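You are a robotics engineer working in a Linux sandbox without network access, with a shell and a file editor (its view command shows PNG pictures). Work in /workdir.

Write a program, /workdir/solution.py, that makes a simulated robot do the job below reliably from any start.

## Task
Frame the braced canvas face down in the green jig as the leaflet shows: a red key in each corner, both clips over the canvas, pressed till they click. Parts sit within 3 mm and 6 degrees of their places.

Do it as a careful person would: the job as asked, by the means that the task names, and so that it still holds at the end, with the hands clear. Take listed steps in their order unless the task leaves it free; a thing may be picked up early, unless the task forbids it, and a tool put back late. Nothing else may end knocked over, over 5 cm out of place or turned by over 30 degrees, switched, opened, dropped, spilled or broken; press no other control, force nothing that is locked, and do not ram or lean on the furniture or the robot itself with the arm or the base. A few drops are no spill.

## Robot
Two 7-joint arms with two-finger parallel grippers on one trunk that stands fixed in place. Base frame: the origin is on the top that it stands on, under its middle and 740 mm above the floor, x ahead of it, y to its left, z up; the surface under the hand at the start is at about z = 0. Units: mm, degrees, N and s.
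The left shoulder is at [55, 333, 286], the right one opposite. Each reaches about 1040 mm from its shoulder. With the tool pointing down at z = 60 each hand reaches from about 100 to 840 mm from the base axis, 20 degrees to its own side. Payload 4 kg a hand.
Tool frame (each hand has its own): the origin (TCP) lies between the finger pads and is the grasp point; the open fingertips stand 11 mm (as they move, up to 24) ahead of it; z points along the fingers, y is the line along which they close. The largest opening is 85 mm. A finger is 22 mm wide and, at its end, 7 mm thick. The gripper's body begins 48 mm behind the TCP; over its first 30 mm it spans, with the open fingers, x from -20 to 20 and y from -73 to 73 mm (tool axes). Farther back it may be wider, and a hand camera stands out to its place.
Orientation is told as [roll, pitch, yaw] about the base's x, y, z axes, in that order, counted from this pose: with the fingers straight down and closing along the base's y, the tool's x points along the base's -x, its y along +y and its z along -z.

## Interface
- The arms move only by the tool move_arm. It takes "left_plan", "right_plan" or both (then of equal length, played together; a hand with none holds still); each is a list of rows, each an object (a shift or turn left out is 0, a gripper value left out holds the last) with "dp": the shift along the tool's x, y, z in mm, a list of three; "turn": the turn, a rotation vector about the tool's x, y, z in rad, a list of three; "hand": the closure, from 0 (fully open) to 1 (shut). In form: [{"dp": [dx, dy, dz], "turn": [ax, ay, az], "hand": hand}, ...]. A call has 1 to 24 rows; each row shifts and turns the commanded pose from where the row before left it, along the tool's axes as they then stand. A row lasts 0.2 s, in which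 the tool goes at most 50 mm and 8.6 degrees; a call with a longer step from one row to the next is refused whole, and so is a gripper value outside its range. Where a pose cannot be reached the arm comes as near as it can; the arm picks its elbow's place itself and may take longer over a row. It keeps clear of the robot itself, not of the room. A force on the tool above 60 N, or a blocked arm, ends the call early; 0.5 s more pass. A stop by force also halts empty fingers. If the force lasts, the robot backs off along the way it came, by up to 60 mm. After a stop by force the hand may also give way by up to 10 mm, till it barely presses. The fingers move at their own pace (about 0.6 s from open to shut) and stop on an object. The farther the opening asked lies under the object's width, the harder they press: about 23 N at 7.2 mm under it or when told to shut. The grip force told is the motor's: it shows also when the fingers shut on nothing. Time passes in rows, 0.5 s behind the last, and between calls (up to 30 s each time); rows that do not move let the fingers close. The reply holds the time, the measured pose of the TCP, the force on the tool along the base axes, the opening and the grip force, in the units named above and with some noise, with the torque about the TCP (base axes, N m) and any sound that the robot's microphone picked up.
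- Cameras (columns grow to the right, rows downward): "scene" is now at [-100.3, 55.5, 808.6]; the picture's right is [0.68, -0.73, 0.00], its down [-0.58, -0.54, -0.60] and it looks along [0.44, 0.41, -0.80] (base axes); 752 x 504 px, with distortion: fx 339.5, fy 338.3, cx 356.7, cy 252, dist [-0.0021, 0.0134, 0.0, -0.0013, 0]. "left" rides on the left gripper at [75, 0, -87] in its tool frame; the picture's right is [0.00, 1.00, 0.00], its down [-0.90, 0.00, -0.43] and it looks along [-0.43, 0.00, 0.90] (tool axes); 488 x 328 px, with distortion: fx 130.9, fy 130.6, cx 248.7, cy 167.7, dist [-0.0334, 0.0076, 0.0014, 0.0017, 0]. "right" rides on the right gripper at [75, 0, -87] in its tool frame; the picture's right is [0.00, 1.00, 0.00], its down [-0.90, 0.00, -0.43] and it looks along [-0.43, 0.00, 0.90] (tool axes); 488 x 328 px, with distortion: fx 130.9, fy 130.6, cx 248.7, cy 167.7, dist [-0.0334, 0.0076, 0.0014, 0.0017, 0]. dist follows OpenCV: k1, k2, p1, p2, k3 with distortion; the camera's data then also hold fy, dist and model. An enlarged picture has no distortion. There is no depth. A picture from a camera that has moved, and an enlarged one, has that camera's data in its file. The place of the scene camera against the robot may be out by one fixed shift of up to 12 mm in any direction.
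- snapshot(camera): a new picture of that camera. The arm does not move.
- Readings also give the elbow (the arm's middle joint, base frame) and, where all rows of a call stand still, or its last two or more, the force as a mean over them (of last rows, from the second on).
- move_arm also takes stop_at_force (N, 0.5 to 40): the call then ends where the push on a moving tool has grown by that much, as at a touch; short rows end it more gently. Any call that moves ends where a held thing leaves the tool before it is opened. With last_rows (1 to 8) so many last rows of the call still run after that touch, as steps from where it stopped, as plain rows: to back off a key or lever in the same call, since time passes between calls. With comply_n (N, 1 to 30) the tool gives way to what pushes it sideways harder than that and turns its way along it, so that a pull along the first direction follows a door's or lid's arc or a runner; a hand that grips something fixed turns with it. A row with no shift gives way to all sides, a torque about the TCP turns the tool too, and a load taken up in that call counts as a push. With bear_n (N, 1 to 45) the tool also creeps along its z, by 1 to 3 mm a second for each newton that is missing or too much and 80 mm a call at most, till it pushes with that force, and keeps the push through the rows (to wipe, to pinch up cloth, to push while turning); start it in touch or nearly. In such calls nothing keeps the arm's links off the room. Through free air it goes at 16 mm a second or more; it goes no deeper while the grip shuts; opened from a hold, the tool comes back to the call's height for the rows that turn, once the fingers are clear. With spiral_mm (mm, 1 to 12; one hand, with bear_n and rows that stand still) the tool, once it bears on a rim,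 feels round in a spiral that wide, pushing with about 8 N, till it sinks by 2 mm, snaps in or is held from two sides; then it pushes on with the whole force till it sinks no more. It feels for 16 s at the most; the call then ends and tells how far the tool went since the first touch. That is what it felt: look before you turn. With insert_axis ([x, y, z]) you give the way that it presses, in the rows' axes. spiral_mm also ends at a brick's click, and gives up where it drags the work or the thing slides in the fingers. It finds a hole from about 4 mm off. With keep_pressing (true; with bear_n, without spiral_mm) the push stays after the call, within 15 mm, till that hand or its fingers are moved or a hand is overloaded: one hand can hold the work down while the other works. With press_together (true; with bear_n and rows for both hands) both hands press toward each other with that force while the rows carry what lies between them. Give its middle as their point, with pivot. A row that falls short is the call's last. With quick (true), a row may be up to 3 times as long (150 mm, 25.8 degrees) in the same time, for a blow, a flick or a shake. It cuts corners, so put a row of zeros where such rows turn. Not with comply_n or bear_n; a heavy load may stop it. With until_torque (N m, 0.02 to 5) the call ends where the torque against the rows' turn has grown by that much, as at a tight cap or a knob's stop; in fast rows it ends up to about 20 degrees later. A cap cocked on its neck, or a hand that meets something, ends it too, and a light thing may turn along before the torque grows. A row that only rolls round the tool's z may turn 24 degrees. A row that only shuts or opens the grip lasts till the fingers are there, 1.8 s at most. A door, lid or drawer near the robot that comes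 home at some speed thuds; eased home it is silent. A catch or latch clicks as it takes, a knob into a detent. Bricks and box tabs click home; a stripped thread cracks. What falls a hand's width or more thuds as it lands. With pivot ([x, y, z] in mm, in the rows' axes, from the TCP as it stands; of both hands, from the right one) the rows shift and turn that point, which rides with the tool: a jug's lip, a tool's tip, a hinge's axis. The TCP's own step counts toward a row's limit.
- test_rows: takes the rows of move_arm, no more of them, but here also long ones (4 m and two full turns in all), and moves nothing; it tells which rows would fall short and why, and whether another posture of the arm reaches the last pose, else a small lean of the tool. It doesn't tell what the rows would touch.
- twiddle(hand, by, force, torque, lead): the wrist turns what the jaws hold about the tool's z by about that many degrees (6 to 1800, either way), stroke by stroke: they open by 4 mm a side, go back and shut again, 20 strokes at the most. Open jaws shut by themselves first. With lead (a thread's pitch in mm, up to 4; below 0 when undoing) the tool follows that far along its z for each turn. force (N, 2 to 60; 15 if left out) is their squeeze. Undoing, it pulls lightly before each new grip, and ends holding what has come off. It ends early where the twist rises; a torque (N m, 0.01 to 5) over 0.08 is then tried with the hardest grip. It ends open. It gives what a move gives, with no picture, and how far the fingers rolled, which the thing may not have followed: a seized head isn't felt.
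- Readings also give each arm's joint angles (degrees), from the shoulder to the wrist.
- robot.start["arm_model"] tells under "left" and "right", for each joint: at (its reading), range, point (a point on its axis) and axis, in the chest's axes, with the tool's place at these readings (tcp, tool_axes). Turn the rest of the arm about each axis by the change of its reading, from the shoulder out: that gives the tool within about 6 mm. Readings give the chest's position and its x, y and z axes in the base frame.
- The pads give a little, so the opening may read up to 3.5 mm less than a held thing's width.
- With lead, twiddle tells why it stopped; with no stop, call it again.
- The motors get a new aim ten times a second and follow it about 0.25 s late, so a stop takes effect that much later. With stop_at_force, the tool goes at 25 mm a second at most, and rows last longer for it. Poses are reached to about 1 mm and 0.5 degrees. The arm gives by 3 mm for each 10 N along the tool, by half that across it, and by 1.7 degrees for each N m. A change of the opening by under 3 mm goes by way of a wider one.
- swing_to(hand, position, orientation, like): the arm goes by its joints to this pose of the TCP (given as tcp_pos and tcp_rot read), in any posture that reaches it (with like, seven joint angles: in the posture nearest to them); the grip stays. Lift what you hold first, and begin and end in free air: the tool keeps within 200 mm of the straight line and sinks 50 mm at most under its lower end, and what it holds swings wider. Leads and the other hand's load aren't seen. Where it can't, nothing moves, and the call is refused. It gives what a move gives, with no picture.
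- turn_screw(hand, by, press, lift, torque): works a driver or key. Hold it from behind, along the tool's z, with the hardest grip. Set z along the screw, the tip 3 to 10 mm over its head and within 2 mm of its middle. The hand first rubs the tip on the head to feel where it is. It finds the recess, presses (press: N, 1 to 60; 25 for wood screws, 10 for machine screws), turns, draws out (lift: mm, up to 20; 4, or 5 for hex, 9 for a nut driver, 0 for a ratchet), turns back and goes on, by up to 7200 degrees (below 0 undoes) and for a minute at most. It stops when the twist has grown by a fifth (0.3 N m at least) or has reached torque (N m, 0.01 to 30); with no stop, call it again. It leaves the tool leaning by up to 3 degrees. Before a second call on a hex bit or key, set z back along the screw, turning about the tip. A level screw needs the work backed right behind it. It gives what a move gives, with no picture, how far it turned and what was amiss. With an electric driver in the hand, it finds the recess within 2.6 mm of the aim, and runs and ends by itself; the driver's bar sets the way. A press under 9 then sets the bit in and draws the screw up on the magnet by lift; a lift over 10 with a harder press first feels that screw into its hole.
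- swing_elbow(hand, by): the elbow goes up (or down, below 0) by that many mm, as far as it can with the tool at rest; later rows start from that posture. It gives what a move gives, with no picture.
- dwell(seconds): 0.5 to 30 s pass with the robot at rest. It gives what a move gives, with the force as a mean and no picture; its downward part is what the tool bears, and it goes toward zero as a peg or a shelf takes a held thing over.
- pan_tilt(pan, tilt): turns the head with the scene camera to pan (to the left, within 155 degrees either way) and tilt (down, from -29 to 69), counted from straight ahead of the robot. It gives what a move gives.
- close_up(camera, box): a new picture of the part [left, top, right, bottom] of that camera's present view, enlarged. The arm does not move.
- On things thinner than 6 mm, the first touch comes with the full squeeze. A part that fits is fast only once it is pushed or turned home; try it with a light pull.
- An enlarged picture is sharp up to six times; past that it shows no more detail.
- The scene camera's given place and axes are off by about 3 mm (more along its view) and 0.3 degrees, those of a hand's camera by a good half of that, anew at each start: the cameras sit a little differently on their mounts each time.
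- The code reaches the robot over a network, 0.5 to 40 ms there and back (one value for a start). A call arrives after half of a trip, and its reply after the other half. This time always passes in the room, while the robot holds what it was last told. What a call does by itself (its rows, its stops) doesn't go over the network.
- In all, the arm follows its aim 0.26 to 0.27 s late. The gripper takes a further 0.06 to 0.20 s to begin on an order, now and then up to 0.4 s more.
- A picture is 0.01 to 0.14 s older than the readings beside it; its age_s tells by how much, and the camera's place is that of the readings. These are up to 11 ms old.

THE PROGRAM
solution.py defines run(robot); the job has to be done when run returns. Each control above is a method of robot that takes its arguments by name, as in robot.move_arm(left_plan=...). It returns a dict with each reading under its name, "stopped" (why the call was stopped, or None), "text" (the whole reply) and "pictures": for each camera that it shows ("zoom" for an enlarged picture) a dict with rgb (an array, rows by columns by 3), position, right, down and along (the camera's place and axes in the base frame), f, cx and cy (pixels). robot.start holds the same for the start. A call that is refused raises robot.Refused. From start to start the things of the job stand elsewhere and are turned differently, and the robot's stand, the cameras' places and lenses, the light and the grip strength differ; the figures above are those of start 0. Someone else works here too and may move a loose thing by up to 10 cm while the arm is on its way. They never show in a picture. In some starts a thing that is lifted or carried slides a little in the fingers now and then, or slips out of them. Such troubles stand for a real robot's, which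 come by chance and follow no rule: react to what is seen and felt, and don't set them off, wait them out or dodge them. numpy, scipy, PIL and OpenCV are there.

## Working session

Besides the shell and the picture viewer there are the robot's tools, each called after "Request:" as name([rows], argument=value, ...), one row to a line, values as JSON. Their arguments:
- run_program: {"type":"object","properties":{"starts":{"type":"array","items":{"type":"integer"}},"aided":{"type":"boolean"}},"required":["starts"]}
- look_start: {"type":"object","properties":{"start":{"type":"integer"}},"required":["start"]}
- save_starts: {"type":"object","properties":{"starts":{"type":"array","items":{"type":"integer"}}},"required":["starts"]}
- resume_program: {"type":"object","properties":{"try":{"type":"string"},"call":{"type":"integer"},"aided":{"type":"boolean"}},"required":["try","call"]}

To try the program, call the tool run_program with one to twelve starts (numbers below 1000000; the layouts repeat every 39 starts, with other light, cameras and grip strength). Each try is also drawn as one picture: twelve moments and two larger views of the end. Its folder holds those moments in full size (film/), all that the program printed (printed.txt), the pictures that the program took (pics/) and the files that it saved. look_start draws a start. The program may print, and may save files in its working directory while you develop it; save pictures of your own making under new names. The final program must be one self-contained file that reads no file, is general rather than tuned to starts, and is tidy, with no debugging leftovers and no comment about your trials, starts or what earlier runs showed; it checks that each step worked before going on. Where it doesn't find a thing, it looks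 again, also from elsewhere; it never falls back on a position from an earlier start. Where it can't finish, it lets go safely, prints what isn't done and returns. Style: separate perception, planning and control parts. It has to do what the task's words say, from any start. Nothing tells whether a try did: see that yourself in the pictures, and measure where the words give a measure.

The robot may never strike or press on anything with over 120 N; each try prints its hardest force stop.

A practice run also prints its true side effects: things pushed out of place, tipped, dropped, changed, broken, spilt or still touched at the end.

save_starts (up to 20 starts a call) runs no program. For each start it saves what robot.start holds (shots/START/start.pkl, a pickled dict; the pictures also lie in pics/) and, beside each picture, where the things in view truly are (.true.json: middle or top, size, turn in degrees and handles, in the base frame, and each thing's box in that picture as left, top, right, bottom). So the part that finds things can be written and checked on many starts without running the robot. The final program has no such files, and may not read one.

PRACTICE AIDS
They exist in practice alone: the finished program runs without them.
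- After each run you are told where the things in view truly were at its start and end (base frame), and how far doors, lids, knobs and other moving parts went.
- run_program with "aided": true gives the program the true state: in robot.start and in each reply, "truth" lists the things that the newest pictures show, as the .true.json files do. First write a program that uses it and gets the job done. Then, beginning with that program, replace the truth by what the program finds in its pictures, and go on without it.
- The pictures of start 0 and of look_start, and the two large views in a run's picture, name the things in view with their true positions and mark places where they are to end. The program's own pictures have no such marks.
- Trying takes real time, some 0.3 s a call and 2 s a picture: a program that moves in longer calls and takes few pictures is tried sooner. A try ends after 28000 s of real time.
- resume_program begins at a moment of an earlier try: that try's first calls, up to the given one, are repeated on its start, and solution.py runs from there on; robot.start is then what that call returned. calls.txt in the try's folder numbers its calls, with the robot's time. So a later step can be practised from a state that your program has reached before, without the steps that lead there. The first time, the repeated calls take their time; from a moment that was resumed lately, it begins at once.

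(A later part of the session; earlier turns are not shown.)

```bash
cd /workdir && cat src/00_head.py src/10_models.py
```

```text
"""Frames the braced canvas in the green jig, in the order of the leaflet.

Layout of this file: geometry, part models, perception, planning, control, the job.
Lengths are in mm and angles in radians; a pose is a 4 x 4 matrix.
"""
import itertools
import re
from dataclasses import dataclass, replace
from functools import cached_property, lru_cache

import cv2
import numpy as np
from scipy import fft, ndimage
from scipy.optimize import linprog
from scipy.sparse.csgraph import dijkstra
from scipy.spatial import ConvexHull
from scipy.spatial.distance import cdist
from scipy.spatial.transform import Rotation

DEG = np.pi / 180
UP = np.array([0.0, 0.0, 1.0])


class Trouble(Exception):
    """A step did not work out; the message tells why."""


class Hopeless(Trouble):
    """Trying again would not help."""


# ======================================================================================
# Geometry
# ======================================================================================

def rigid(shift=(0, 0, 0), turn=(0, 0, 0)):
    """The pose with this shift and this rotation vector."""
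    pose = np.eye(4)
    pose[:3, :3] = Rotation.from_rotvec(turn).as_matrix()
    pose[:3, 3] = shift
    return pose


def flat(x, y, z=0.0, yaw=0.0):
    """A level pose."""
    return rigid((x, y, z), (0, 0, yaw))


def shifted(pose, by):
    """The pose moved along the base axes."""
    return rigid(by) @ pose


def inverse(pose):
    return np.linalg.inv(pose)


def apply(pose, points):
    return np.asarray(points, float) @ pose[:3, :3].T + pose[:3, 3]


def place_of(pose):
    return pose[:3, 3]


def yaw_of(pose):
    return np.arctan2(pose[1, 0], pose[0, 0])


def turn_of(pose):
    return Rotation.from_matrix(pose[:3, :3]).as_rotvec()


def levelled(pose, z):
    return flat(pose[0, 3], pose[1, 3], z, yaw_of(pose))


def gap_between(a, b):
    """Distance and angle between two poses."""
    return norm(place_of(a) - place_of(b)), norm(turn_of(inverse(a) @ b))


def norm(vectors):
    return np.linalg.norm(vectors, axis=-1)


def unit(vectors):
    return vectors / np.maximum(norm(vectors), 1e-9)[..., None]


def wrap(angle):
    return (angle + np.pi) % (2 * np.pi) - np.pi


def at_height(outline, z):
    return np.c_[outline, np.full(len(outline), float(z))]


def rectangle(x0, x1, y0, y1):
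    x0, x1 = sorted((x0, x1))
    y0, y1 = sorted((y0, y1))
    return np.array([(x0, y0), (x1, y0), (x1, y1), (x0, y1)], float)


def circle(radius, x=0.0, y=0.0, corners=24):
    angles = np.arange(corners) * 2 * np.pi / corners
    return np.c_[x + radius * np.cos(angles), y + radius * np.sin(angles)]


def inset(outline, by):
    """An anticlockwise outline with each side moved inward."""
    along = unit(np.roll(outline, -1, 0) - outline)
    inward = np.c_[-along[:, 1], along[:, 0]]
    before = np.roll(inward, 1, 0)
    return outline + by * (inward + before) / (1 + (inward * before).sum(1))[:, None]


def prism(outline, z0, z1):
    return np.vstack([at_height(outline, z0), at_height(outline, z1)])


class Solid:
    """A convex body, kept as the planes that bound it."""

    def __init__(self, corners, planes=None):
        self.corners = np.asarray(corners, float)
        if planes is None:
            planes = np.unique(ConvexHull(self.corners).equations.round(5), axis=0)
        self.planes = planes

    def moved(self, pose):
        return Solid(apply(pose, self.corners), self.planes @ inverse(pose))

    def grown(self, by):
        return Solid(self.corners, self.planes - [0, 0, 0, by])

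    def points(self, spacing):
        """Points on the lines between the corners."""
        points = np.vstack([np.linspace(a, b, int(norm(b - a) / spacing) + 2)
                            for a, b in itertools.combinations(self.corners, 2)])
        _, kept = np.unique(np.round(points / spacing), axis=0, return_index=True)
        return np.vstack([self.corners, points[kept]])

    def distance(self, points):
        """A lower bound of the distance to the points; below 0 inside."""
        return (points @ self.planes[:, :3].T + self.planes[:, 3]).max(-1)

    def top(self, points):
        """How high the body reaches over each point; 0 beside it."""
        roof = self.planes[self.planes[:, 2] > 0.1]
        z = (-(points[:, :2] @ roof[:, :2].T + roof[:, 3]) / roof[:, 2]).min(1)
        return np.where(self.distance(np.c_[points[:, :2], z]) < 0.01, z, 0)

    def hides(self, points, eye):
        """Whether the body stands between each point and the eye."""
        start = points @ self.planes[:, :3].T + self.planes[:, 3]
        rate = (self.planes[:, :3] @ eye + self.planes[:, 3]) - start
        rate = np.where(np.abs(rate) < 1e-9, 1e-9, rate)
        crossing = -start / rate
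        enter = np.where(rate < 0, crossing, 0).max(1)
        leave = np.where(rate > 0, crossing, 1).min(1)
        return np.maximum(enter, 0) < np.minimum(leave, 1)


class Balls:
    """A body made of balls."""

    def __init__(self, centres, radii):
        self.centres = np.asarray(centres, float)
        self.radii = np.broadcast_to(radii, len(self.centres))

    @classmethod
    def along(cls, start, end, radius):
        count = int(2 * norm(np.subtract(end, start)) / radius) + 2
        return cls(np.linspace(start, end, count), radius)

    @classmethod
    def joined(cls, bodies):
        return cls(np.vstack([body.centres for body in bodies]), np.hstack([body.radii for body in bodies]))

    def distance(self, points):
        return (cdist(points.reshape(-1, 3), self.centres) - self.radii).min(1).reshape(points.shape[:-1])

    def hides(self, points, eye):
        rays, centres = points - eye, self.centres - eye
        length = norm(rays)[:, None]
        ahead = (rays / length) @ centres.T
        nearest = ahead.clip(0, length)
        return np.any((centres ** 2).sum(1) - 2 * nearest * ahead + nearest ** 2 < self.radii ** 2, 1)


class Shape:
    """What a camera sees of a thing (edges) and what it takes up (solids)."""

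    def __init__(self, cue, period=2 * np.pi):
        self.cue = cue                      # the colour measure in which its edges show
        self.period = period                # the turn about z after which it looks the same
        self.details = []                   # (point, radius): the places worth a close look
        self.telling = 1.0                  # the share of that radius within which its edges tell it from others
        self.plan = []                      # (outline, height): what it is sought by from above
        self.edges = np.zeros((0, 4, 3))    # two ends and the normals of the two faces
        self.sharp = np.zeros(0, bool)      # shows also where it is no part of the silhouette
        self.solids = []

    def add_edges(self, a, b, normal_a, normal_b, sharp):
        rows = np.stack(np.broadcast_arrays(a, b, normal_a, normal_b), 1)
        self.edges = np.concatenate([self.edges, rows])
        self.sharp = np.r_[self.sharp, np.full(len(rows), sharp)]

    def add_mark(self, outline, z, closed=True):
        """An outline on a face that looks up."""
        ring = at_height(outline, z)
        ends = (ring, np.roll(ring, -1, 0)) if closed else (ring[:-1], ring[1:])
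        self.add_edges(*ends, UP, UP, True)

    def add_loft(self, rings, sharp_rings=(), sharp_ribs=False):
        """The edges of a body through rings of corners, each anticlockwise about the way to the next."""
        first, last = (unit(np.cross(ring, np.roll(ring, -1, 0)).sum(0)) for ring in (rings[0], rings[-1]))
        sides = [unit(np.cross(np.roll(low, -1, 0) - low, high - low)) for low, high in zip(rings, rings[1:])]
        faces = [-first] + sides + [last]
        for i, ring in enumerate(rings):
            self.add_edges(ring, np.roll(ring, -1, 0), faces[i], faces[i + 1], i in sharp_rings)
        for low, high, side in zip(rings, rings[1:], sides):
            self.add_edges(low, high, np.roll(side, 1, 0), side, sharp_ribs)

    def add_tower(self, levels, sharp_rings=()):
        """A convex body through (outline, height) levels, from the bottom up."""
        rings = [at_height(outline, z) for outline, z in levels]
        self.add_loft(rings, sharp_rings)
        self.solids.append(Solid(np.vstack(rings)))

    def toppled(self, middle, *turns):
        """The same thing as it lies after these turns, with its point `middle` over the origin."""
        pose = rigid(-np.array(middle))
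        for turn in turns:
            pose = rigid(turn=np.multiply(turn, DEG)) @ pose
        pose = shifted(pose, -self.corners_at(pose)[:, 2].min() * UP)
        shape = Shape(self.cue, self.period)
        shape.edges = np.concatenate([apply(pose, self.edges[:, :2]), self.edges[:, 2:] @ pose[:3, :3].T], 1)
        shape.sharp, shape.solids = self.sharp, self.solids_at(pose)
        shape.details = [(apply(pose, point), radius) for point, radius in self.details]
        if self.small:
            shape.plan = [(corners[ConvexHull(corners[:, :2]).vertices, :2], corners[:, 2].mean().round())
                          for corners in (solid.corners for solid in shape.solids)]
        else:
            upper = [np.linspace(a, b, int(abs(b[2] - a[2]) / 18) + 2) for a, b, *normals in shape.edges
                     if max(normal[2] for normal in normals) > 0.6 and norm(b[:2] - a[:2]) > 30]
            shape.plan = [(np.array([a[:2], b[:2]]), 5.5 * round((a[2] + b[2]) / 11))
                          for edge in upper for a, b in zip(edge, edge[1:])]
        return shape

    @cached_property
    def radius(self):
        return norm(self.corners_at(np.eye(4))[:, :2]).max()

    @property
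    def small(self):
        """Whether it has to be seen enlarged to be sure of it."""
        return self.radius < 50

    @property
    def like_turns(self):
        """The turns about z after which it looks the same."""
        return [flat(0, 0, 0, yaw) for yaw in np.arange(0, 2 * np.pi, self.period)]

    @cached_property
    def skin(self):
        """Points all over the shape, no more than a few mm apart."""
        return np.vstack([solid.points(self.radius / 10 + 2) for solid in self.solids])

    def gap_between(self, a, b):
        """Distance and turn between two level poses, leaving out turns after which it looks the same."""
        repeats = 2 * np.pi / self.period
        return norm(place_of(a) - place_of(b)), abs(wrap(repeats * (yaw_of(a) - yaw_of(b)))) / repeats

    def solids_at(self, pose):
        return [solid.moved(pose) for solid in self.solids]

    def corners_at(self, pose):
        return apply(pose, np.vstack([solid.corners for solid in self.solids]))


# ======================================================================================
# Part models. Each part's origin is on its underside, with z up as it lies in the frame.
# ======================================================================================

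BOARD_HALF = (147.4, 121.5)     # the jig's board; x runs along the long mouldings
BOARD_TOP = 12.0
NEST_HALF = (124.9, 99.7)       # the inner faces of its corner blocks
BLOCK_WIDTH, BLOCK_REACH, BLOCK_HEIGHT = 14.0, 40.0, 12.7
BLOCK_BEVEL = (2.0, 3.6)        # inward, downward
SCREW_X, SCREW_RADIUS = 139.0, 4.0

FRAME_HALF = (123.9, 98.5)      # half the lengths of the long and the short mouldings
MOULDING_WIDTH, MOULDING_HEIGHT = 34.0, 22.0
FRAME_TOP = BOARD_TOP + MOULDING_HEIGHT
LIP_WIDTH, LIP_HEIGHT = 7.0, 6.5
POCKET_ALONG = 24.0             # from the tip of a mitre to the middle of its pocket
POCKET = (11.2, 7.0, 4.0)       # reach from the mitre, half width there, half width at the mitre
POCKET_DEPTH = 15.5
PIN_Y, PIN_RADIUS, PIN_HEIGHT = 3.0, 2.5, 7.0

KEY = (10.9, 6.1, 3.35)         # half length, half width at the ends, half width at the waist
KEY_HEIGHT = 15.0
KEY_BEVEL = (1.2, 2.2)          # inward, along the height; it is the same either way up

CANVAS_HALF, CANVAS_HEIGHT = (88.9, 63.5), 14.8
CANVAS_BAR, BRACE_WIDTH, CLOTH = 20.0, 17.8, 1.0

CLIP_RADIUS, CLIP_HEIGHT, CLIP_BEVEL = 7.75, 15.6, 0.45
TONGUE = (30.4, 5.7, 2.0)       # reach along y, half width, thickness

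LEAFLET = (210.0, 145.0, 265.0, 193.0)      # half width, lean of the top edge, height, depth

QUADRANTS = ((1, 1), (-1, 1), (-1, -1), (1, -1))


def jig_shape():
    shape = Shape("green", np.pi)
    (bx, by), (nx, ny) = BOARD_HALF, NEST_HALF
    board = rectangle(-bx, bx, -by, by)
    shape.add_tower([(board, 0), (board, BOARD_TOP)])
    shape.plan = [(board, BOARD_TOP)]
    shape.details = [((sx * nx, sy * ny, BOARD_TOP), 48) for sx, sy in QUADRANTS]
    top = BOARD_TOP + BLOCK_HEIGHT
    for sx, sy in QUADRANTS:
        across = rectangle(sx * nx, sx * (nx + BLOCK_WIDTH),
                           sy * (ny - BLOCK_REACH), sy * (ny + BLOCK_WIDTH))
        along = rectangle(sx * (nx - BLOCK_REACH), sx * nx, sy * ny, sy * (ny + BLOCK_WIDTH))
        for block in (across, along):
            shape.add_tower([(block, BOARD_TOP), (block, top - BLOCK_BEVEL[1]),
                             (inset(block, BLOCK_BEVEL[0]), top)])
    for x in (-SCREW_X, SCREW_X):
        shape.add_mark(circle(SCREW_RADIUS, x, corners=16), BOARD_TOP + 0.3)
    return shape


def mitred(half_length, width):
    """Outline of a moulding whose outer face is at y = -MOULDING_WIDTH / 2."""
    y = -MOULDING_WIDTH / 2
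    return np.array([(-half_length, y), (half_length, y),
                     (half_length - width, y + width), (width - half_length, y + width)])


def moulding_shape(half_length, with_pin):
    shape = Shape("gold")
    body = mitred(half_length, MOULDING_WIDTH)
    foot = mitred(half_length, MOULDING_WIDTH + LIP_WIDTH)
    reach, wide, narrow = POCKET
    along, inward = np.array([-1, 1]) / 2 ** 0.5, np.array([-1, -1]) / 2 ** 0.5
    pocket = np.array([body[1] + (POCKET_ALONG + a) * along + b * inward
                       for a, b in ((-narrow, 0), (-wide, reach), (wide, reach), (narrow, 0))])
    end = np.vstack([body[1], pocket, body[2]])
    top = np.vstack([end, end[::-1] * [-1, 1]])
    shape.add_mark(top, MOULDING_HEIGHT)
    shape.plan = [(top, MOULDING_HEIGHT)]
    shape.details = [((s * (half_length - 20), 0, MOULDING_HEIGHT), 38) for s in (-1, 1)]
    shape.telling = 0.44
    shape.solids += [Solid(prism(body, 0, MOULDING_HEIGHT)), Solid(prism(foot, 0, LIP_HEIGHT))]
    if with_pin:
        pin = circle(PIN_RADIUS, 0, PIN_Y, corners=8)
        shape.solids.append(Solid(prism(pin, MOULDING_HEIGHT, MOULDING_HEIGHT + PIN_HEIGHT)))
    return shape


def rolled_moulding(upright, angle):
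    """A moulding that lies on its back, or has rolled from there toward its outer side (-y) by an angle."""
    outer, inner, lip = -MOULDING_WIDTH / 2, MOULDING_WIDTH / 2, MOULDING_WIDTH / 2 + LIP_WIDTH
    profile = np.array([(outer, 0), (lip, 0), (lip, LIP_HEIGHT), (inner, LIP_HEIGHT),
                        (inner, MOULDING_HEIGHT), (outer, MOULDING_HEIGHT)])
    reach = upright.solids[0].corners[:, 0].max() - (profile[:, 0] - outer)
    shape = Shape(upright.cue)
    shape.add_loft([np.c_[-reach, profile], np.c_[reach, profile]], (0, 1), True)
    shape.solids = upright.solids
    shape.details = [((x, 0, MOULDING_HEIGHT / 2), radius) for (x, _, _), radius in upright.details]
    return shape.toppled((0, LIP_WIDTH / 2, MOULDING_HEIGHT / 2), (0, 180, 0), (angle, 0, 0))


def key_shape():
    shape = Shape("red", np.pi)
    a, b, c = KEY
    bow = np.array([(a, -b), (a, b), (0, c), (-a, b), (-a, -b), (0, -c)])
    face, bevel = inset(bow, KEY_BEVEL[0]), KEY_BEVEL[1]
    levels = [(face, 0), (bow, bevel), (bow, KEY_HEIGHT - bevel), (face, KEY_HEIGHT)]
    shape.add_loft([at_height(outline, z) for outline, z in levels])
    shape.plan = [(bow, KEY_HEIGHT / 2)]
    shape.details = [((0, 0, KEY_HEIGHT), 26)]
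    for wing in ([0, 1, 2, 5], [2, 3, 4, 5]):
        shape.solids.append(Solid(np.vstack([at_height(o[wing], z) for o, z in levels])))
    return shape


def canvas_shape():
    shape = Shape("any", np.pi)
    (cx, cy), bar, brace = CANVAS_HALF, CANVAS_BAR, BRACE_WIDTH / 2
    outer, inner = rectangle(-cx, cx, -cy, cy), rectangle(bar - cx, cx - bar, bar - cy, cy - bar)
    shape.plan = [(outline, CANVAS_HEIGHT) for outline in
                  (outer, inner, rectangle(-brace, brace, bar - cy, cy - bar))]
    shape.details = [((sx * (cx - bar), sy * (cy - bar), CANVAS_HEIGHT), 45) for sx, sy in QUADRANTS]
    shape.add_mark(outer, CANVAS_HEIGHT)
    shape.add_mark(inner, CANVAS_HEIGHT)
    shape.solids.append(Solid(prism(outer, 0, CLOTH)))
    shape.solids.append(Solid(prism(rectangle(-brace, brace, -cy, cy), 0, CANVAS_HEIGHT)))
    for s in (-1, 1):
        shape.add_mark(np.array([(s * brace, bar - cy), (s * brace, cy - bar)]), CANVAS_HEIGHT, False)
        for outline in (rectangle(s * cx, s * (cx - bar), -cy, cy),
                        rectangle(-cx, cx, s * cy, s * (cy - bar))):
            shape.solids.append(Solid(prism(outline, 0, CANVAS_HEIGHT)))
    return shape


def clip_shape():
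    shape = Shape("dark")
    knob = circle(CLIP_RADIUS, corners=32)
    shape.add_tower([(knob, 0), (knob, CLIP_HEIGHT - CLIP_BEVEL), (inset(knob, CLIP_BEVEL), CLIP_HEIGHT)], (2,))
    reach, half, thickness = TONGUE
    tongue = rectangle(-half, half, 4, reach)
    shape.add_tower([(tongue, 0.3), (tongue, thickness)])
    shape.plan = [(knob, CLIP_HEIGHT), (rectangle(-half, half, CLIP_RADIUS, reach), thickness)]
    shape.details = [((0, 10, 5), 32)]
    return shape


def leaflet_shape():
    """A board that leans back, away from its foot edge along x, with a prop behind it."""
    shape = Shape("any")
    half, lean, height, depth = LEAFLET
    face = np.array([(-half, 0, 0), (half, 0, 0), (half, lean, height), (-half, lean, height)])
    normal = unit(np.array([0, -height, lean]))
    shape.add_edges(face, np.roll(face, -1, 0), normal, normal, True)
    shape.solids.append(Solid(np.vstack([face, (-half, depth, 0), (half, depth, 0)])))
    return shape


JIG, STANDING_LEAFLET = jig_shape(), leaflet_shape()
SHAPES = {"long moulding": moulding_shape(FRAME_HALF[0], True),
          "short moulding": moulding_shape(FRAME_HALF[1], False),
          "canvas": canvas_shape(), "key": key_shape(), "clip": clip_shape()}
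MOULDINGS = ("long moulding", "short moulding")

# Toppled parts. A quarter turn about y that lifts their +x end sets them up again, or a step toward it.
KEY_MIDDLE, CLIP_MIDDLE = (0, 0, KEY_HEIGHT / 2), (0, 0, CLIP_HEIGHT / 2)
KEY_ON_SIDE = SHAPES["key"].toppled(KEY_MIDDLE, (0, 0, 90), (0, 90, 0))
KEY_ON_END = SHAPES["key"].toppled(KEY_MIDDLE, (0, 90, 0))
CLIPS_ON_SIDE = [SHAPES["clip"].toppled(CLIP_MIDDLE, (0, 0, yaw), (0, 90, 0)) for yaw in (-3.7, 183.7)]
CLIP_ON_TOP = SHAPES["clip"].toppled(CLIP_MIDDLE, (0, 180, 0), (0, 0, -90))
ROLLED = {kind: [rolled_moulding(SHAPES[kind], angle) for angle in angles]
          for kind, angles in (("long moulding", (90, 20, -30)), ("short moulding", (90, 0)))}
TOPPLED = {"key": [KEY_ON_SIDE, KEY_ON_END], "clip": CLIPS_ON_SIDE + [CLIP_ON_TOP], **ROLLED}
LIES = {kind: [shape] + TOPPLED.get(kind, []) for kind, shape in SHAPES.items()}


def frame_places():
    """For each kind of part, in the order of the leaflet, its places in the jig."""
    x, y = np.subtract(FRAME_HALF, MOULDING_WIDTH / 2)
    key_x, key_y = np.subtract(FRAME_HALF, POCKET_ALONG / 2 ** 0.5)
    long_ones = [flat(0, -y, BOARD_TOP), flat(0, y, BOARD_TOP, np.pi)]
    return {"long moulding": long_ones,
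            "short moulding": [flat(s * x, 0, BOARD_TOP, s * np.pi / 2) for s in (-1, 1)],
            "key": [flat(sx * key_x, sy * key_y, FRAME_TOP - POCKET_DEPTH, -sx * sy * np.pi / 4)
                    for sx, sy in QUADRANTS],
            "canvas": [flat(0, 0, BOARD_TOP + LIP_HEIGHT)],
            "clip": [pose @ flat(0, PIN_Y, MOULDING_HEIGHT) for pose in long_ones]}


PLACES = frame_places()
CARRIERS = {"key": 2, "canvas": 4, "clip": 1}       # on how many mouldings a part rests

# The gripper, in the tool frame.
FULL_OPENING = 85.3
PAD_HALF_WIDTH, PAD_THICKNESS, PAD_LENGTH = 11.0, 7.0, 38.0


def fingertip(opening):
    """How far the fingertips stand ahead of the TCP; they ride on a parallel linkage."""
    return np.sqrt(57.15 ** 2 - (opening / 2 - 4.9) ** 2) - 32.9


@lru_cache(maxsize=None)
def gripper_solids(opening):
    """The body, the palm, and each finger's pad, back and links."""
    tip, inner = fingertip(opening), opening / 2
    solids = [Solid(prism(rectangle(-38, 38, -43, 43), -142, -62)),
              Solid(prism(rectangle(-20, 20, -30, 30), -62, -48))]
    for s in (-1, 1):
        def slice_at(z, half, y0, y1):
            return at_height(rectangle(-half, half, s * y0, s * y1), z)
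        root = tip - PAD_LENGTH
        solids += [
            Solid(np.vstack([slice_at(z, PAD_HALF_WIDTH, inner, inner + PAD_THICKNESS)
                             for z in (root, tip)])),
            Solid(np.vstack([slice_at(z, 8, inner + 2, inner + 15) for z in (root, tip - 7)])),
            Solid(np.vstack([slice_at(root + 4, 19, inner, inner + 18),
                             slice_at(root - 18, 19, max(inner - 18, 0), inner + 34),
                             slice_at(-62, 19, 0, 66 + opening / 12),
                             slice_at(-85, 19, 0, 66 + opening / 12)]))]
    return solids
```

```bash
cd /workdir && cat src/40_recognition.py src/35_world.py
```

```text
# ======================================================================================
# Perception, part 4: finding the room and the parts in pictures
# ======================================================================================

GOOD_FIT = 0.5      # how well a thing's edges have to agree with the pictures
FAIR_FIT = 0.34     # and how well those of each of its details
LIKELY_FIT = 0.65   # above which a candidate is looked at before anything else
PLAIN_FIT = 0.75    # above which there is no need to try other shapes
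LEDGES = (BOARD_TOP, BOARD_TOP + LIP_HEIGHT + CLOTH, BOARD_TOP + BLOCK_HEIGHT, FRAME_TOP)     # where a part may land

# The table's borders: direction from the jig, the stretch in which each is sought, and how far along it.
BORDERS = (("left", np.pi, 480, 800, (-350, 300)), ("back", np.pi / 2, 380, 600, (-580, 800)),
           ("front", -np.pi / 2, 200, 700, (-600, 600)))


def guess_jig(view):
    """What looks most like the jig in a wide view of the head camera, its y axis pointing away from the robot."""
    (_, pose), = Chart(np.eye(4), (-100, -700), (900, 900), 4).matches(JIG, [view], 1)
    return pose if pose[:3, 1] @ place_of(pose) > 0 else pose @ flat(0, 0, 0, np.pi)


def find_jig(guess, views):
    """The jig's pose; its height tells by how much that of the camera is out."""
    fit = locate(JIG, guess, views, 10, 4 * DEG, height=12) if views else None
    return fit.pose if fit and fit.score > GOOD_FIT else None


def find_leaflet(jig, view):
    """The leaflet, which stands behind the jig."""
    fit = locate(STANDING_LEAFLET, jig @ flat(0, 190), [view], 160, 20 * DEG)
    return fit.pose if fit.score > GOOD_FIT and len(fit.points) > 40 else None


def find_border(jig, views, heading, nearest, farthest, along):
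    """How far from the jig, in a direction, the table ends at a wall or an edge; None if that is not in sight."""
    chart = Chart(jig @ flat(0, 0, 0, heading - np.pi / 2), (along[0], nearest), (along[1], farthest), 4)
    edges = chart.edges(views, "any", 0, 1.0)
    seen = edges != 0
    strength = (-edges.real * seen).sum(1) / (seen.sum(1) + 20)
    return nearest + 4 * int(strength.argmax()) if strength.max() > 0.15 else None


def candidates(world, kind, views, points, fallen):
    """(shape, pose), the likeliest first, where the views suggest a part that is not known yet.

    A part that may have fallen is also sought toppled, and on top of the other things.
    """
    upright, found = SHAPES[kind], []
    cell, most, sag = (1.5, 30, 4) if upright.small else (3, 10, 14)
    layers = [(world.chart_over(points, upright.radius + 20, cell), 0.0)]
    if fallen and norm(points - place_of(world.jig)).min() < JIG.radius + upright.radius:
        layers += [(world.chart_over(JIG.corners_at(world.jig), 2 * upright.radius, cell), z) for z in LEDGES]
    for shape in LIES[kind] if fallen else [upright]:
        options = []
        for chart, z in layers:
            for score, pose in chart.matches(shape, views, 8 if z else 40, z):
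                rests = [pose] * (z == 0) + ([world.settled(shape, pose)] if fallen and score > 0.28 else [])
                options += [(score, shape, rest) for rest in rests
                            if score > 0.28 and abs(rest[2, 3] - z) < sag and (rest is pose or rest[2, 3] > 0)
                            and world.has_room(shape, rest) and not world.has_twin(kind, rest)
                            and (shape.cue != "gold" or gold_share(world, shape, rest, views) > 0.3)]
        found += sorted(options, key=lambda option: -option[0])[:most if shape is upright else most // 2]
    return [(shape, pose) for _, shape, pose in sorted(found, key=lambda option: -option[0])]


def fit_near(shape, pose, views, others, reach):
    """The best fit near a pose. A part that lies level keeps its height, whatever the camera's may be out by."""
    tilted = pose[2, 2] < np.cos(0.5 * DEG)
    fit = locate(shape, pose, views, reach, shape.period / 2 if shape.small else reach / shape.radius, others,
                 height=0 if shape.small else 2, tilt=0.06 * tilted)
    return fit if tilted else replace(fit, pose=levelled(fit.pose, pose[2, 3]))


def suggested(shape, pose, views, others):
    """The fit of a candidate, if the views make a closer look at it worth while."""
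    if shape.small:
        fit = refine(shape, pose, views, others, reach=4)
        return fit if fit.score > 0.3 and has_colour(fit, views) else None
    fit = fit_near(shape, pose, views, others, 16)
    return fit if fit.score > 0.45 and min(fit.detail_scores, default=1) > 0.25 else None


def is_sound(fit):
    """Whether the pictures bear out a fit, and each of its details that is in sight."""
    return len(fit.points) > 12 and fit.score > GOOD_FIT and min(fit.detail_scores, default=1) > FAIR_FIT


def is_plain(fit):
    return fit.score > PLAIN_FIT and min(fit.detail_scores, default=0) > LIKELY_FIT


def is_telling(world, fit):
    """Whether enough of a part is in sight to tell its kind. One end of a moulding does if the others are known."""
    if len(fit.detail_scores) >= min(len(fit.shape.details), 3):
        return True
    return fit.shape.cue == "gold" and is_plain(fit) and not all(map(world.missing, MOULDINGS))


def recognise(shapes, pose, views, others=(), reach=8.0):
    """The fit of a part near the pose, if the views show one. The first of the shapes is the likeliest."""
    fits = []
    for shape in shapes if views else ():
        for yaw in (0,) if shape.small or shape in SHAPES.values() else (0, np.pi):
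            fits.append(fit_near(shape, pose @ flat(0, 0, 0, yaw), views, others, reach))
        if shape is shapes[0] and is_plain(fits[0]):
            break
    fit = max(fits, key=lambda fit: fit.score + 0.03 * (fit.shape is shapes[0]), default=None)
    return fit if fit and is_sound(fit) else None


def colour_at(points, views):
    colours = np.vstack([np.zeros((0, 3))] + [view.colours(points)[view.sees(points)] for view in views])
    return np.median(colours, 0) + 4 if len(colours) else None


def has_colour(fit, views):
    """Whether a small part is of its colour, judged against what lies around it."""
    body = colour_at(apply(fit.pose, prism(circle(2.5, corners=6), 1, 6)), views)
    ground = colour_at(apply(fit.pose, at_height(circle(fit.shape.radius + 12, corners=16), 0)), views)
    if body is None or ground is None:
        return False
    return is_red(body) if fit.shape.cue == "red" else body[0] < 1.25 * body[1] and body.sum() < 0.85 * ground.sum()


def is_red(colours):
    """Red, or pink with glare; not gold, brown or grey."""
    r, g, b = np.moveaxis(colours, -1, 0)
    return r - g > np.maximum(0.13 * r, 3 * (g - b))


def is_gold(colours, white):
    """Gold, or as bright with glare as the picture gets."""
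    r, g, b = colours.T
    return (g - b > 0.25 * (g + b + 8)) & (r > g) | (r > 0.93 * white[0]) & (g > 0.93 * white[1])


def gold_share(world, shape, pose, views, itself=None):
    """How much of a moulding's core looks gold, leaving out where known parts lie before or behind it."""
    line = [(x * shape.radius, y, 0) for x in np.linspace(-0.7, 0.7, 15) for y in (-5, 5)]
    core = apply(pose, shape.solids[0].corners.mean(0) + line)
    known = [solid for part in world.parts if part is not itself and gap_between(part.pose, pose)[0] < 2.5 * shape.radius
             for solid in part.solids()]
    gold = []
    for view in views:
        seen = core[view.sees(core)]
        for solid in known if len(seen) else ():
            seen = seen[~solid.hides(2 * seen - view.eye, view.eye)]
        gold += list(is_gold(view.colours(seen), view.white)) if len(seen) else []
    return sum(gold) / (len(gold) + 2)


def shows_key(seat, views):
    """Whether there is red in both pockets of a key's place, and none about them."""
    def red_share(outline):
        points = apply(seat, at_height(outline, KEY_HEIGHT))
        red = np.hstack([[]] + [is_red(view.colours(points)[view.sees(points)]) for view in views])
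        return red.mean() if len(red) > len(points) / 3 else np.nan
    wings = [red_share(circle(2, x, corners=12)) for x in (-6, 6)]
    return all(share > 0.5 for share in wings) and red_share(circle(1) * (15, 10)) < 0.12


def is_mirage(world, fit, views, itself=None):
    """Whether a fit only borrows its looks: a key from one that sits in its place, a moulding from any long edges."""
    if fit.shape.cue == "gold":
        as_known = itself and itself.shape is fit.shape and is_plain(fit)
        return not as_known and gold_share(world, fit.shape, fit.pose, views, itself) < 0.6
    return fit.shape.cue == "red" and any(norm(key.pose[:2, 3] - fit.pose[:2, 3]) < 14 and shows_key(key.pose, views)
                                          for key in world.fitted("key"))


def fit_in_hand(load, tool, views):
    """Where a held part is; it may have slid down between the pads."""
    shape, pose = load.part.shape, tool @ load.in_tool
    twists = in_axes(tool, ALL_MOVES)
    slack = (0.7, 0.4, 1.0, 0.01, 0.01, 0.3 if shape is SHAPES["clip"] else 0.01)
    fits = [refine(shape, shifted(pose, -slide * UP), views, (), twists, slack, reach=9) for slide in (0, 5, 8, 11)]
    return max(fits, key=lambda fit: fit.score + 0.07 * (fit is fits[0]))


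# ======================================================================================
# Perception, part 3: what is known of the table
# ======================================================================================

TABLE_RIGHT = 680.0     # how far to the right of the jig its parts are sought
OWN_RIGHT = 440.0       # up to where nothing of other people's work lies
LOW_RIGHT = 610.0       # up to where nothing tall stands
WALL_DOUBT = 8.0
TOLERANCE = (2.6, 4 * DEG)      # how far from its place a part may sit
TABLE = Solid(prism(rectangle(-3000, 3000, -3000, 3000), -100, 0))


@dataclass(eq=False)
class Part:
    kind: str
    shape: Shape            # upright or toppled
    pose: np.ndarray
    place: int = None       # which of its kind's places it has been fitted to
    rough: bool = True      # not yet measured from near by
    wear: float = 0.0       # grows with each try at it, so that the others get their turn

    @property
    def toppled(self):
        return self.shape is not SHAPES[self.kind]

    @property
    def rolled(self):
        """Whether it is a toppled moulding."""
        return self.shape in ROLLED.get(self.kind, ())

    @property
    def astray(self):
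        """Whether it is toppled or lies on something."""
        return self.toppled or self.pose[2, 3] > 1

    def solids(self):
        return self.shape.solids_at(self.pose)


class World:
    """The jig's frame has x to the right and y toward the leaflet; the walls are square to it."""

    def __init__(self):
        self.jig = self.leaflet = None
        self.left = self.front = self.back = None
        self.parts = []         # those that lie somewhere

    def loose(self, kind):
        return [part for part in self.parts if part.kind == kind and part.place is None]

    def fitted(self, *kinds):
        return [part for part in self.parts if part.kind in kinds and part.place is not None]

    def missing(self, kind):
        return len(PLACES[kind]) - len(self.loose(kind)) - len(self.fitted(kind))

    def open_places(self, kind):
        return sorted(set(range(len(PLACES[kind]))) - {part.place for part in self.fitted(kind)})

    def next_kind(self):
        return next(filter(self.open_places, PLACES), None)

    def nominal(self, kind, place):
        return self.jig @ PLACES[kind][place]

    def in_place(self, part, place):
        distance, angle = part.shape.gap_between(part.pose, self.nominal(part.kind, place))
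        return distance < TOLERANCE[0] and angle < TOLERANCE[1] and not part.toppled

    def has_twin(self, kind, pose):
        """Whether a part of the kind is known to lie there already; one key may lie on another that is fitted."""
        known = self.loose(kind) if kind == "key" else self.loose(kind) + self.fitted(kind)
        return any(norm(part.pose[:2, 3] - pose[:2, 3]) < 14 for part in known)

    def carriers(self, kind, place):
        """The mouldings that a part rests on in its place."""
        point = place_of(self.nominal(kind, place))
        mouldings = self.fitted(*MOULDINGS)
        return sorted(mouldings, key=lambda part: part.solids()[0].distance(point))[:CARRIERS.get(kind, 0)]

    def seat(self, kind, place):
        """A place, moved along with the mouldings that it is on."""
        pose = self.nominal(kind, place)
        moves = [inverse(pose) @ part.pose @ inverse(self.nominal(part.kind, part.place)) @ pose
                 for part in self.carriers(kind, place)] or [np.eye(4)]
        x, y, yaw = np.mean([(move[0, 3], move[1, 3], yaw_of(move)) for move in moves], 0)
        return pose @ flat(x, y, 0, yaw)

    def things(self, without=None, near=None, within=np.inf):
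        """The solids of the jig and the parts; with `near`, of those about that point."""
        bodies = [(JIG, self.jig)] + [(part.shape, part.pose) for part in self.parts if part is not without]
        solids = [solid for shape, pose in bodies for solid in shape.solids_at(pose)]
        return [solid for solid in solids if near is None or solid.distance(near) < within]

    def has_room(self, shape, pose):
        """Whether a part could lie at the pose, given where the other things are."""
        core = apply(pose, shape.skin * [0.7, 0.5, 0] + 3 * UP)
        return all(body.distance(core).min() > 0 for body in self.things() + self.leaflet_solids())

    def settled(self, shape, pose):
        """How a part comes to rest on the table and the things if it is let down over the pose."""
        level = levelled(pose, 0)
        points = shape.skin * np.r_[1 - 2.5 / np.abs(shape.skin[:, :2]).max(0), 1]
        lifts = np.max([solid.top(apply(level, points)) for solid in self.things()], 0) - points[:, 2]
        if lifts.max() < 0.1:
            return level
        # The lowest plane that lifts each point enough: its height, and its slopes split by their sign.
        terms = np.c_[np.ones(len(points)), points[:, :2], -points[:, :2]]
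        plane = linprog([1] + [1.5] * 4, -terms, -lifts, bounds=[(0, None)] + [(0, 0.5)] * 4).x
        along_x, along_y = np.arctan(plane[1:3] - plane[3:])
        return level @ rigid(plane[0] * UP, (along_y, -along_x, 0))

    def leaflet_solids(self):
        return [] if self.leaflet is None else STANDING_LEAFLET.solids_at(self.leaflet)

    def furniture(self):
        """The walls, the leaflet, and room on the right for other people's work and a leaflet leaning behind it."""
        def box(x0, x1, y0, y1, height, lean=0.0):
            foot, top = rectangle(x0, x1, y0, y1), rectangle(x0, x1, y0 + lean, y1)
            return Solid(np.vstack([at_height(foot, 0), at_height(top, height)])).moved(self.jig)
        far = 3000
        right = max([LOW_RIGHT] + [(inverse(self.jig) @ part.pose)[0, 3] + 110 for part in self.parts])
        return self.leaflet_solids() + [box(-far, self.left + WALL_DOUBT, -far, far, far),
                                        box(-far, far, self.back - WALL_DOUBT, far, far),
                                        box(right, far, self.front, self.back, 160),
                                        box(right + 30, far, 60, self.back, 280, LEAFLET[1])]

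    def height(self):
        """How high the jig and the parts stand."""
        return max([FRAME_TOP] + [part.shape.corners_at(part.pose)[:, 2].max() for part in self.parts])

    def table_points(self, spacing=16.0):
        x, y = np.meshgrid(np.arange(self.left + spacing, TABLE_RIGHT, spacing),
                           np.arange(self.front + spacing, self.back, spacing))
        return apply(self.jig, np.c_[x.ravel(), y.ravel(), np.zeros(x.size)])

    def thickest(self, points, radius):
        """Which of the points make up the largest crowd; those beside the jig count most."""
        weights = np.exp(-norm((apply(inverse(self.jig), points) - (-100, -40, 0)) / (620, 300, 1)) ** 4)
        crowd = cdist(points[::len(points) // 300 + 1], points) < radius
        return crowd[np.argmax(crowd @ weights)]

    def move_all(self, change):
        """Moves what was seen so far by a level change of pose."""
        self.jig, self.leaflet = change @ self.jig, change @ self.leaflet
        for part in self.parts:
            part.pose = change @ part.pose

    def chart_over(self, points, margin, cell):
        local = apply(inverse(self.jig), points)[:, :2]
        low = np.maximum(local.min(0) - margin, (self.left, self.front))
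        return Chart(self.jig, low, np.minimum(local.max(0) + margin, (TABLE_RIGHT, self.back)), cell)
```

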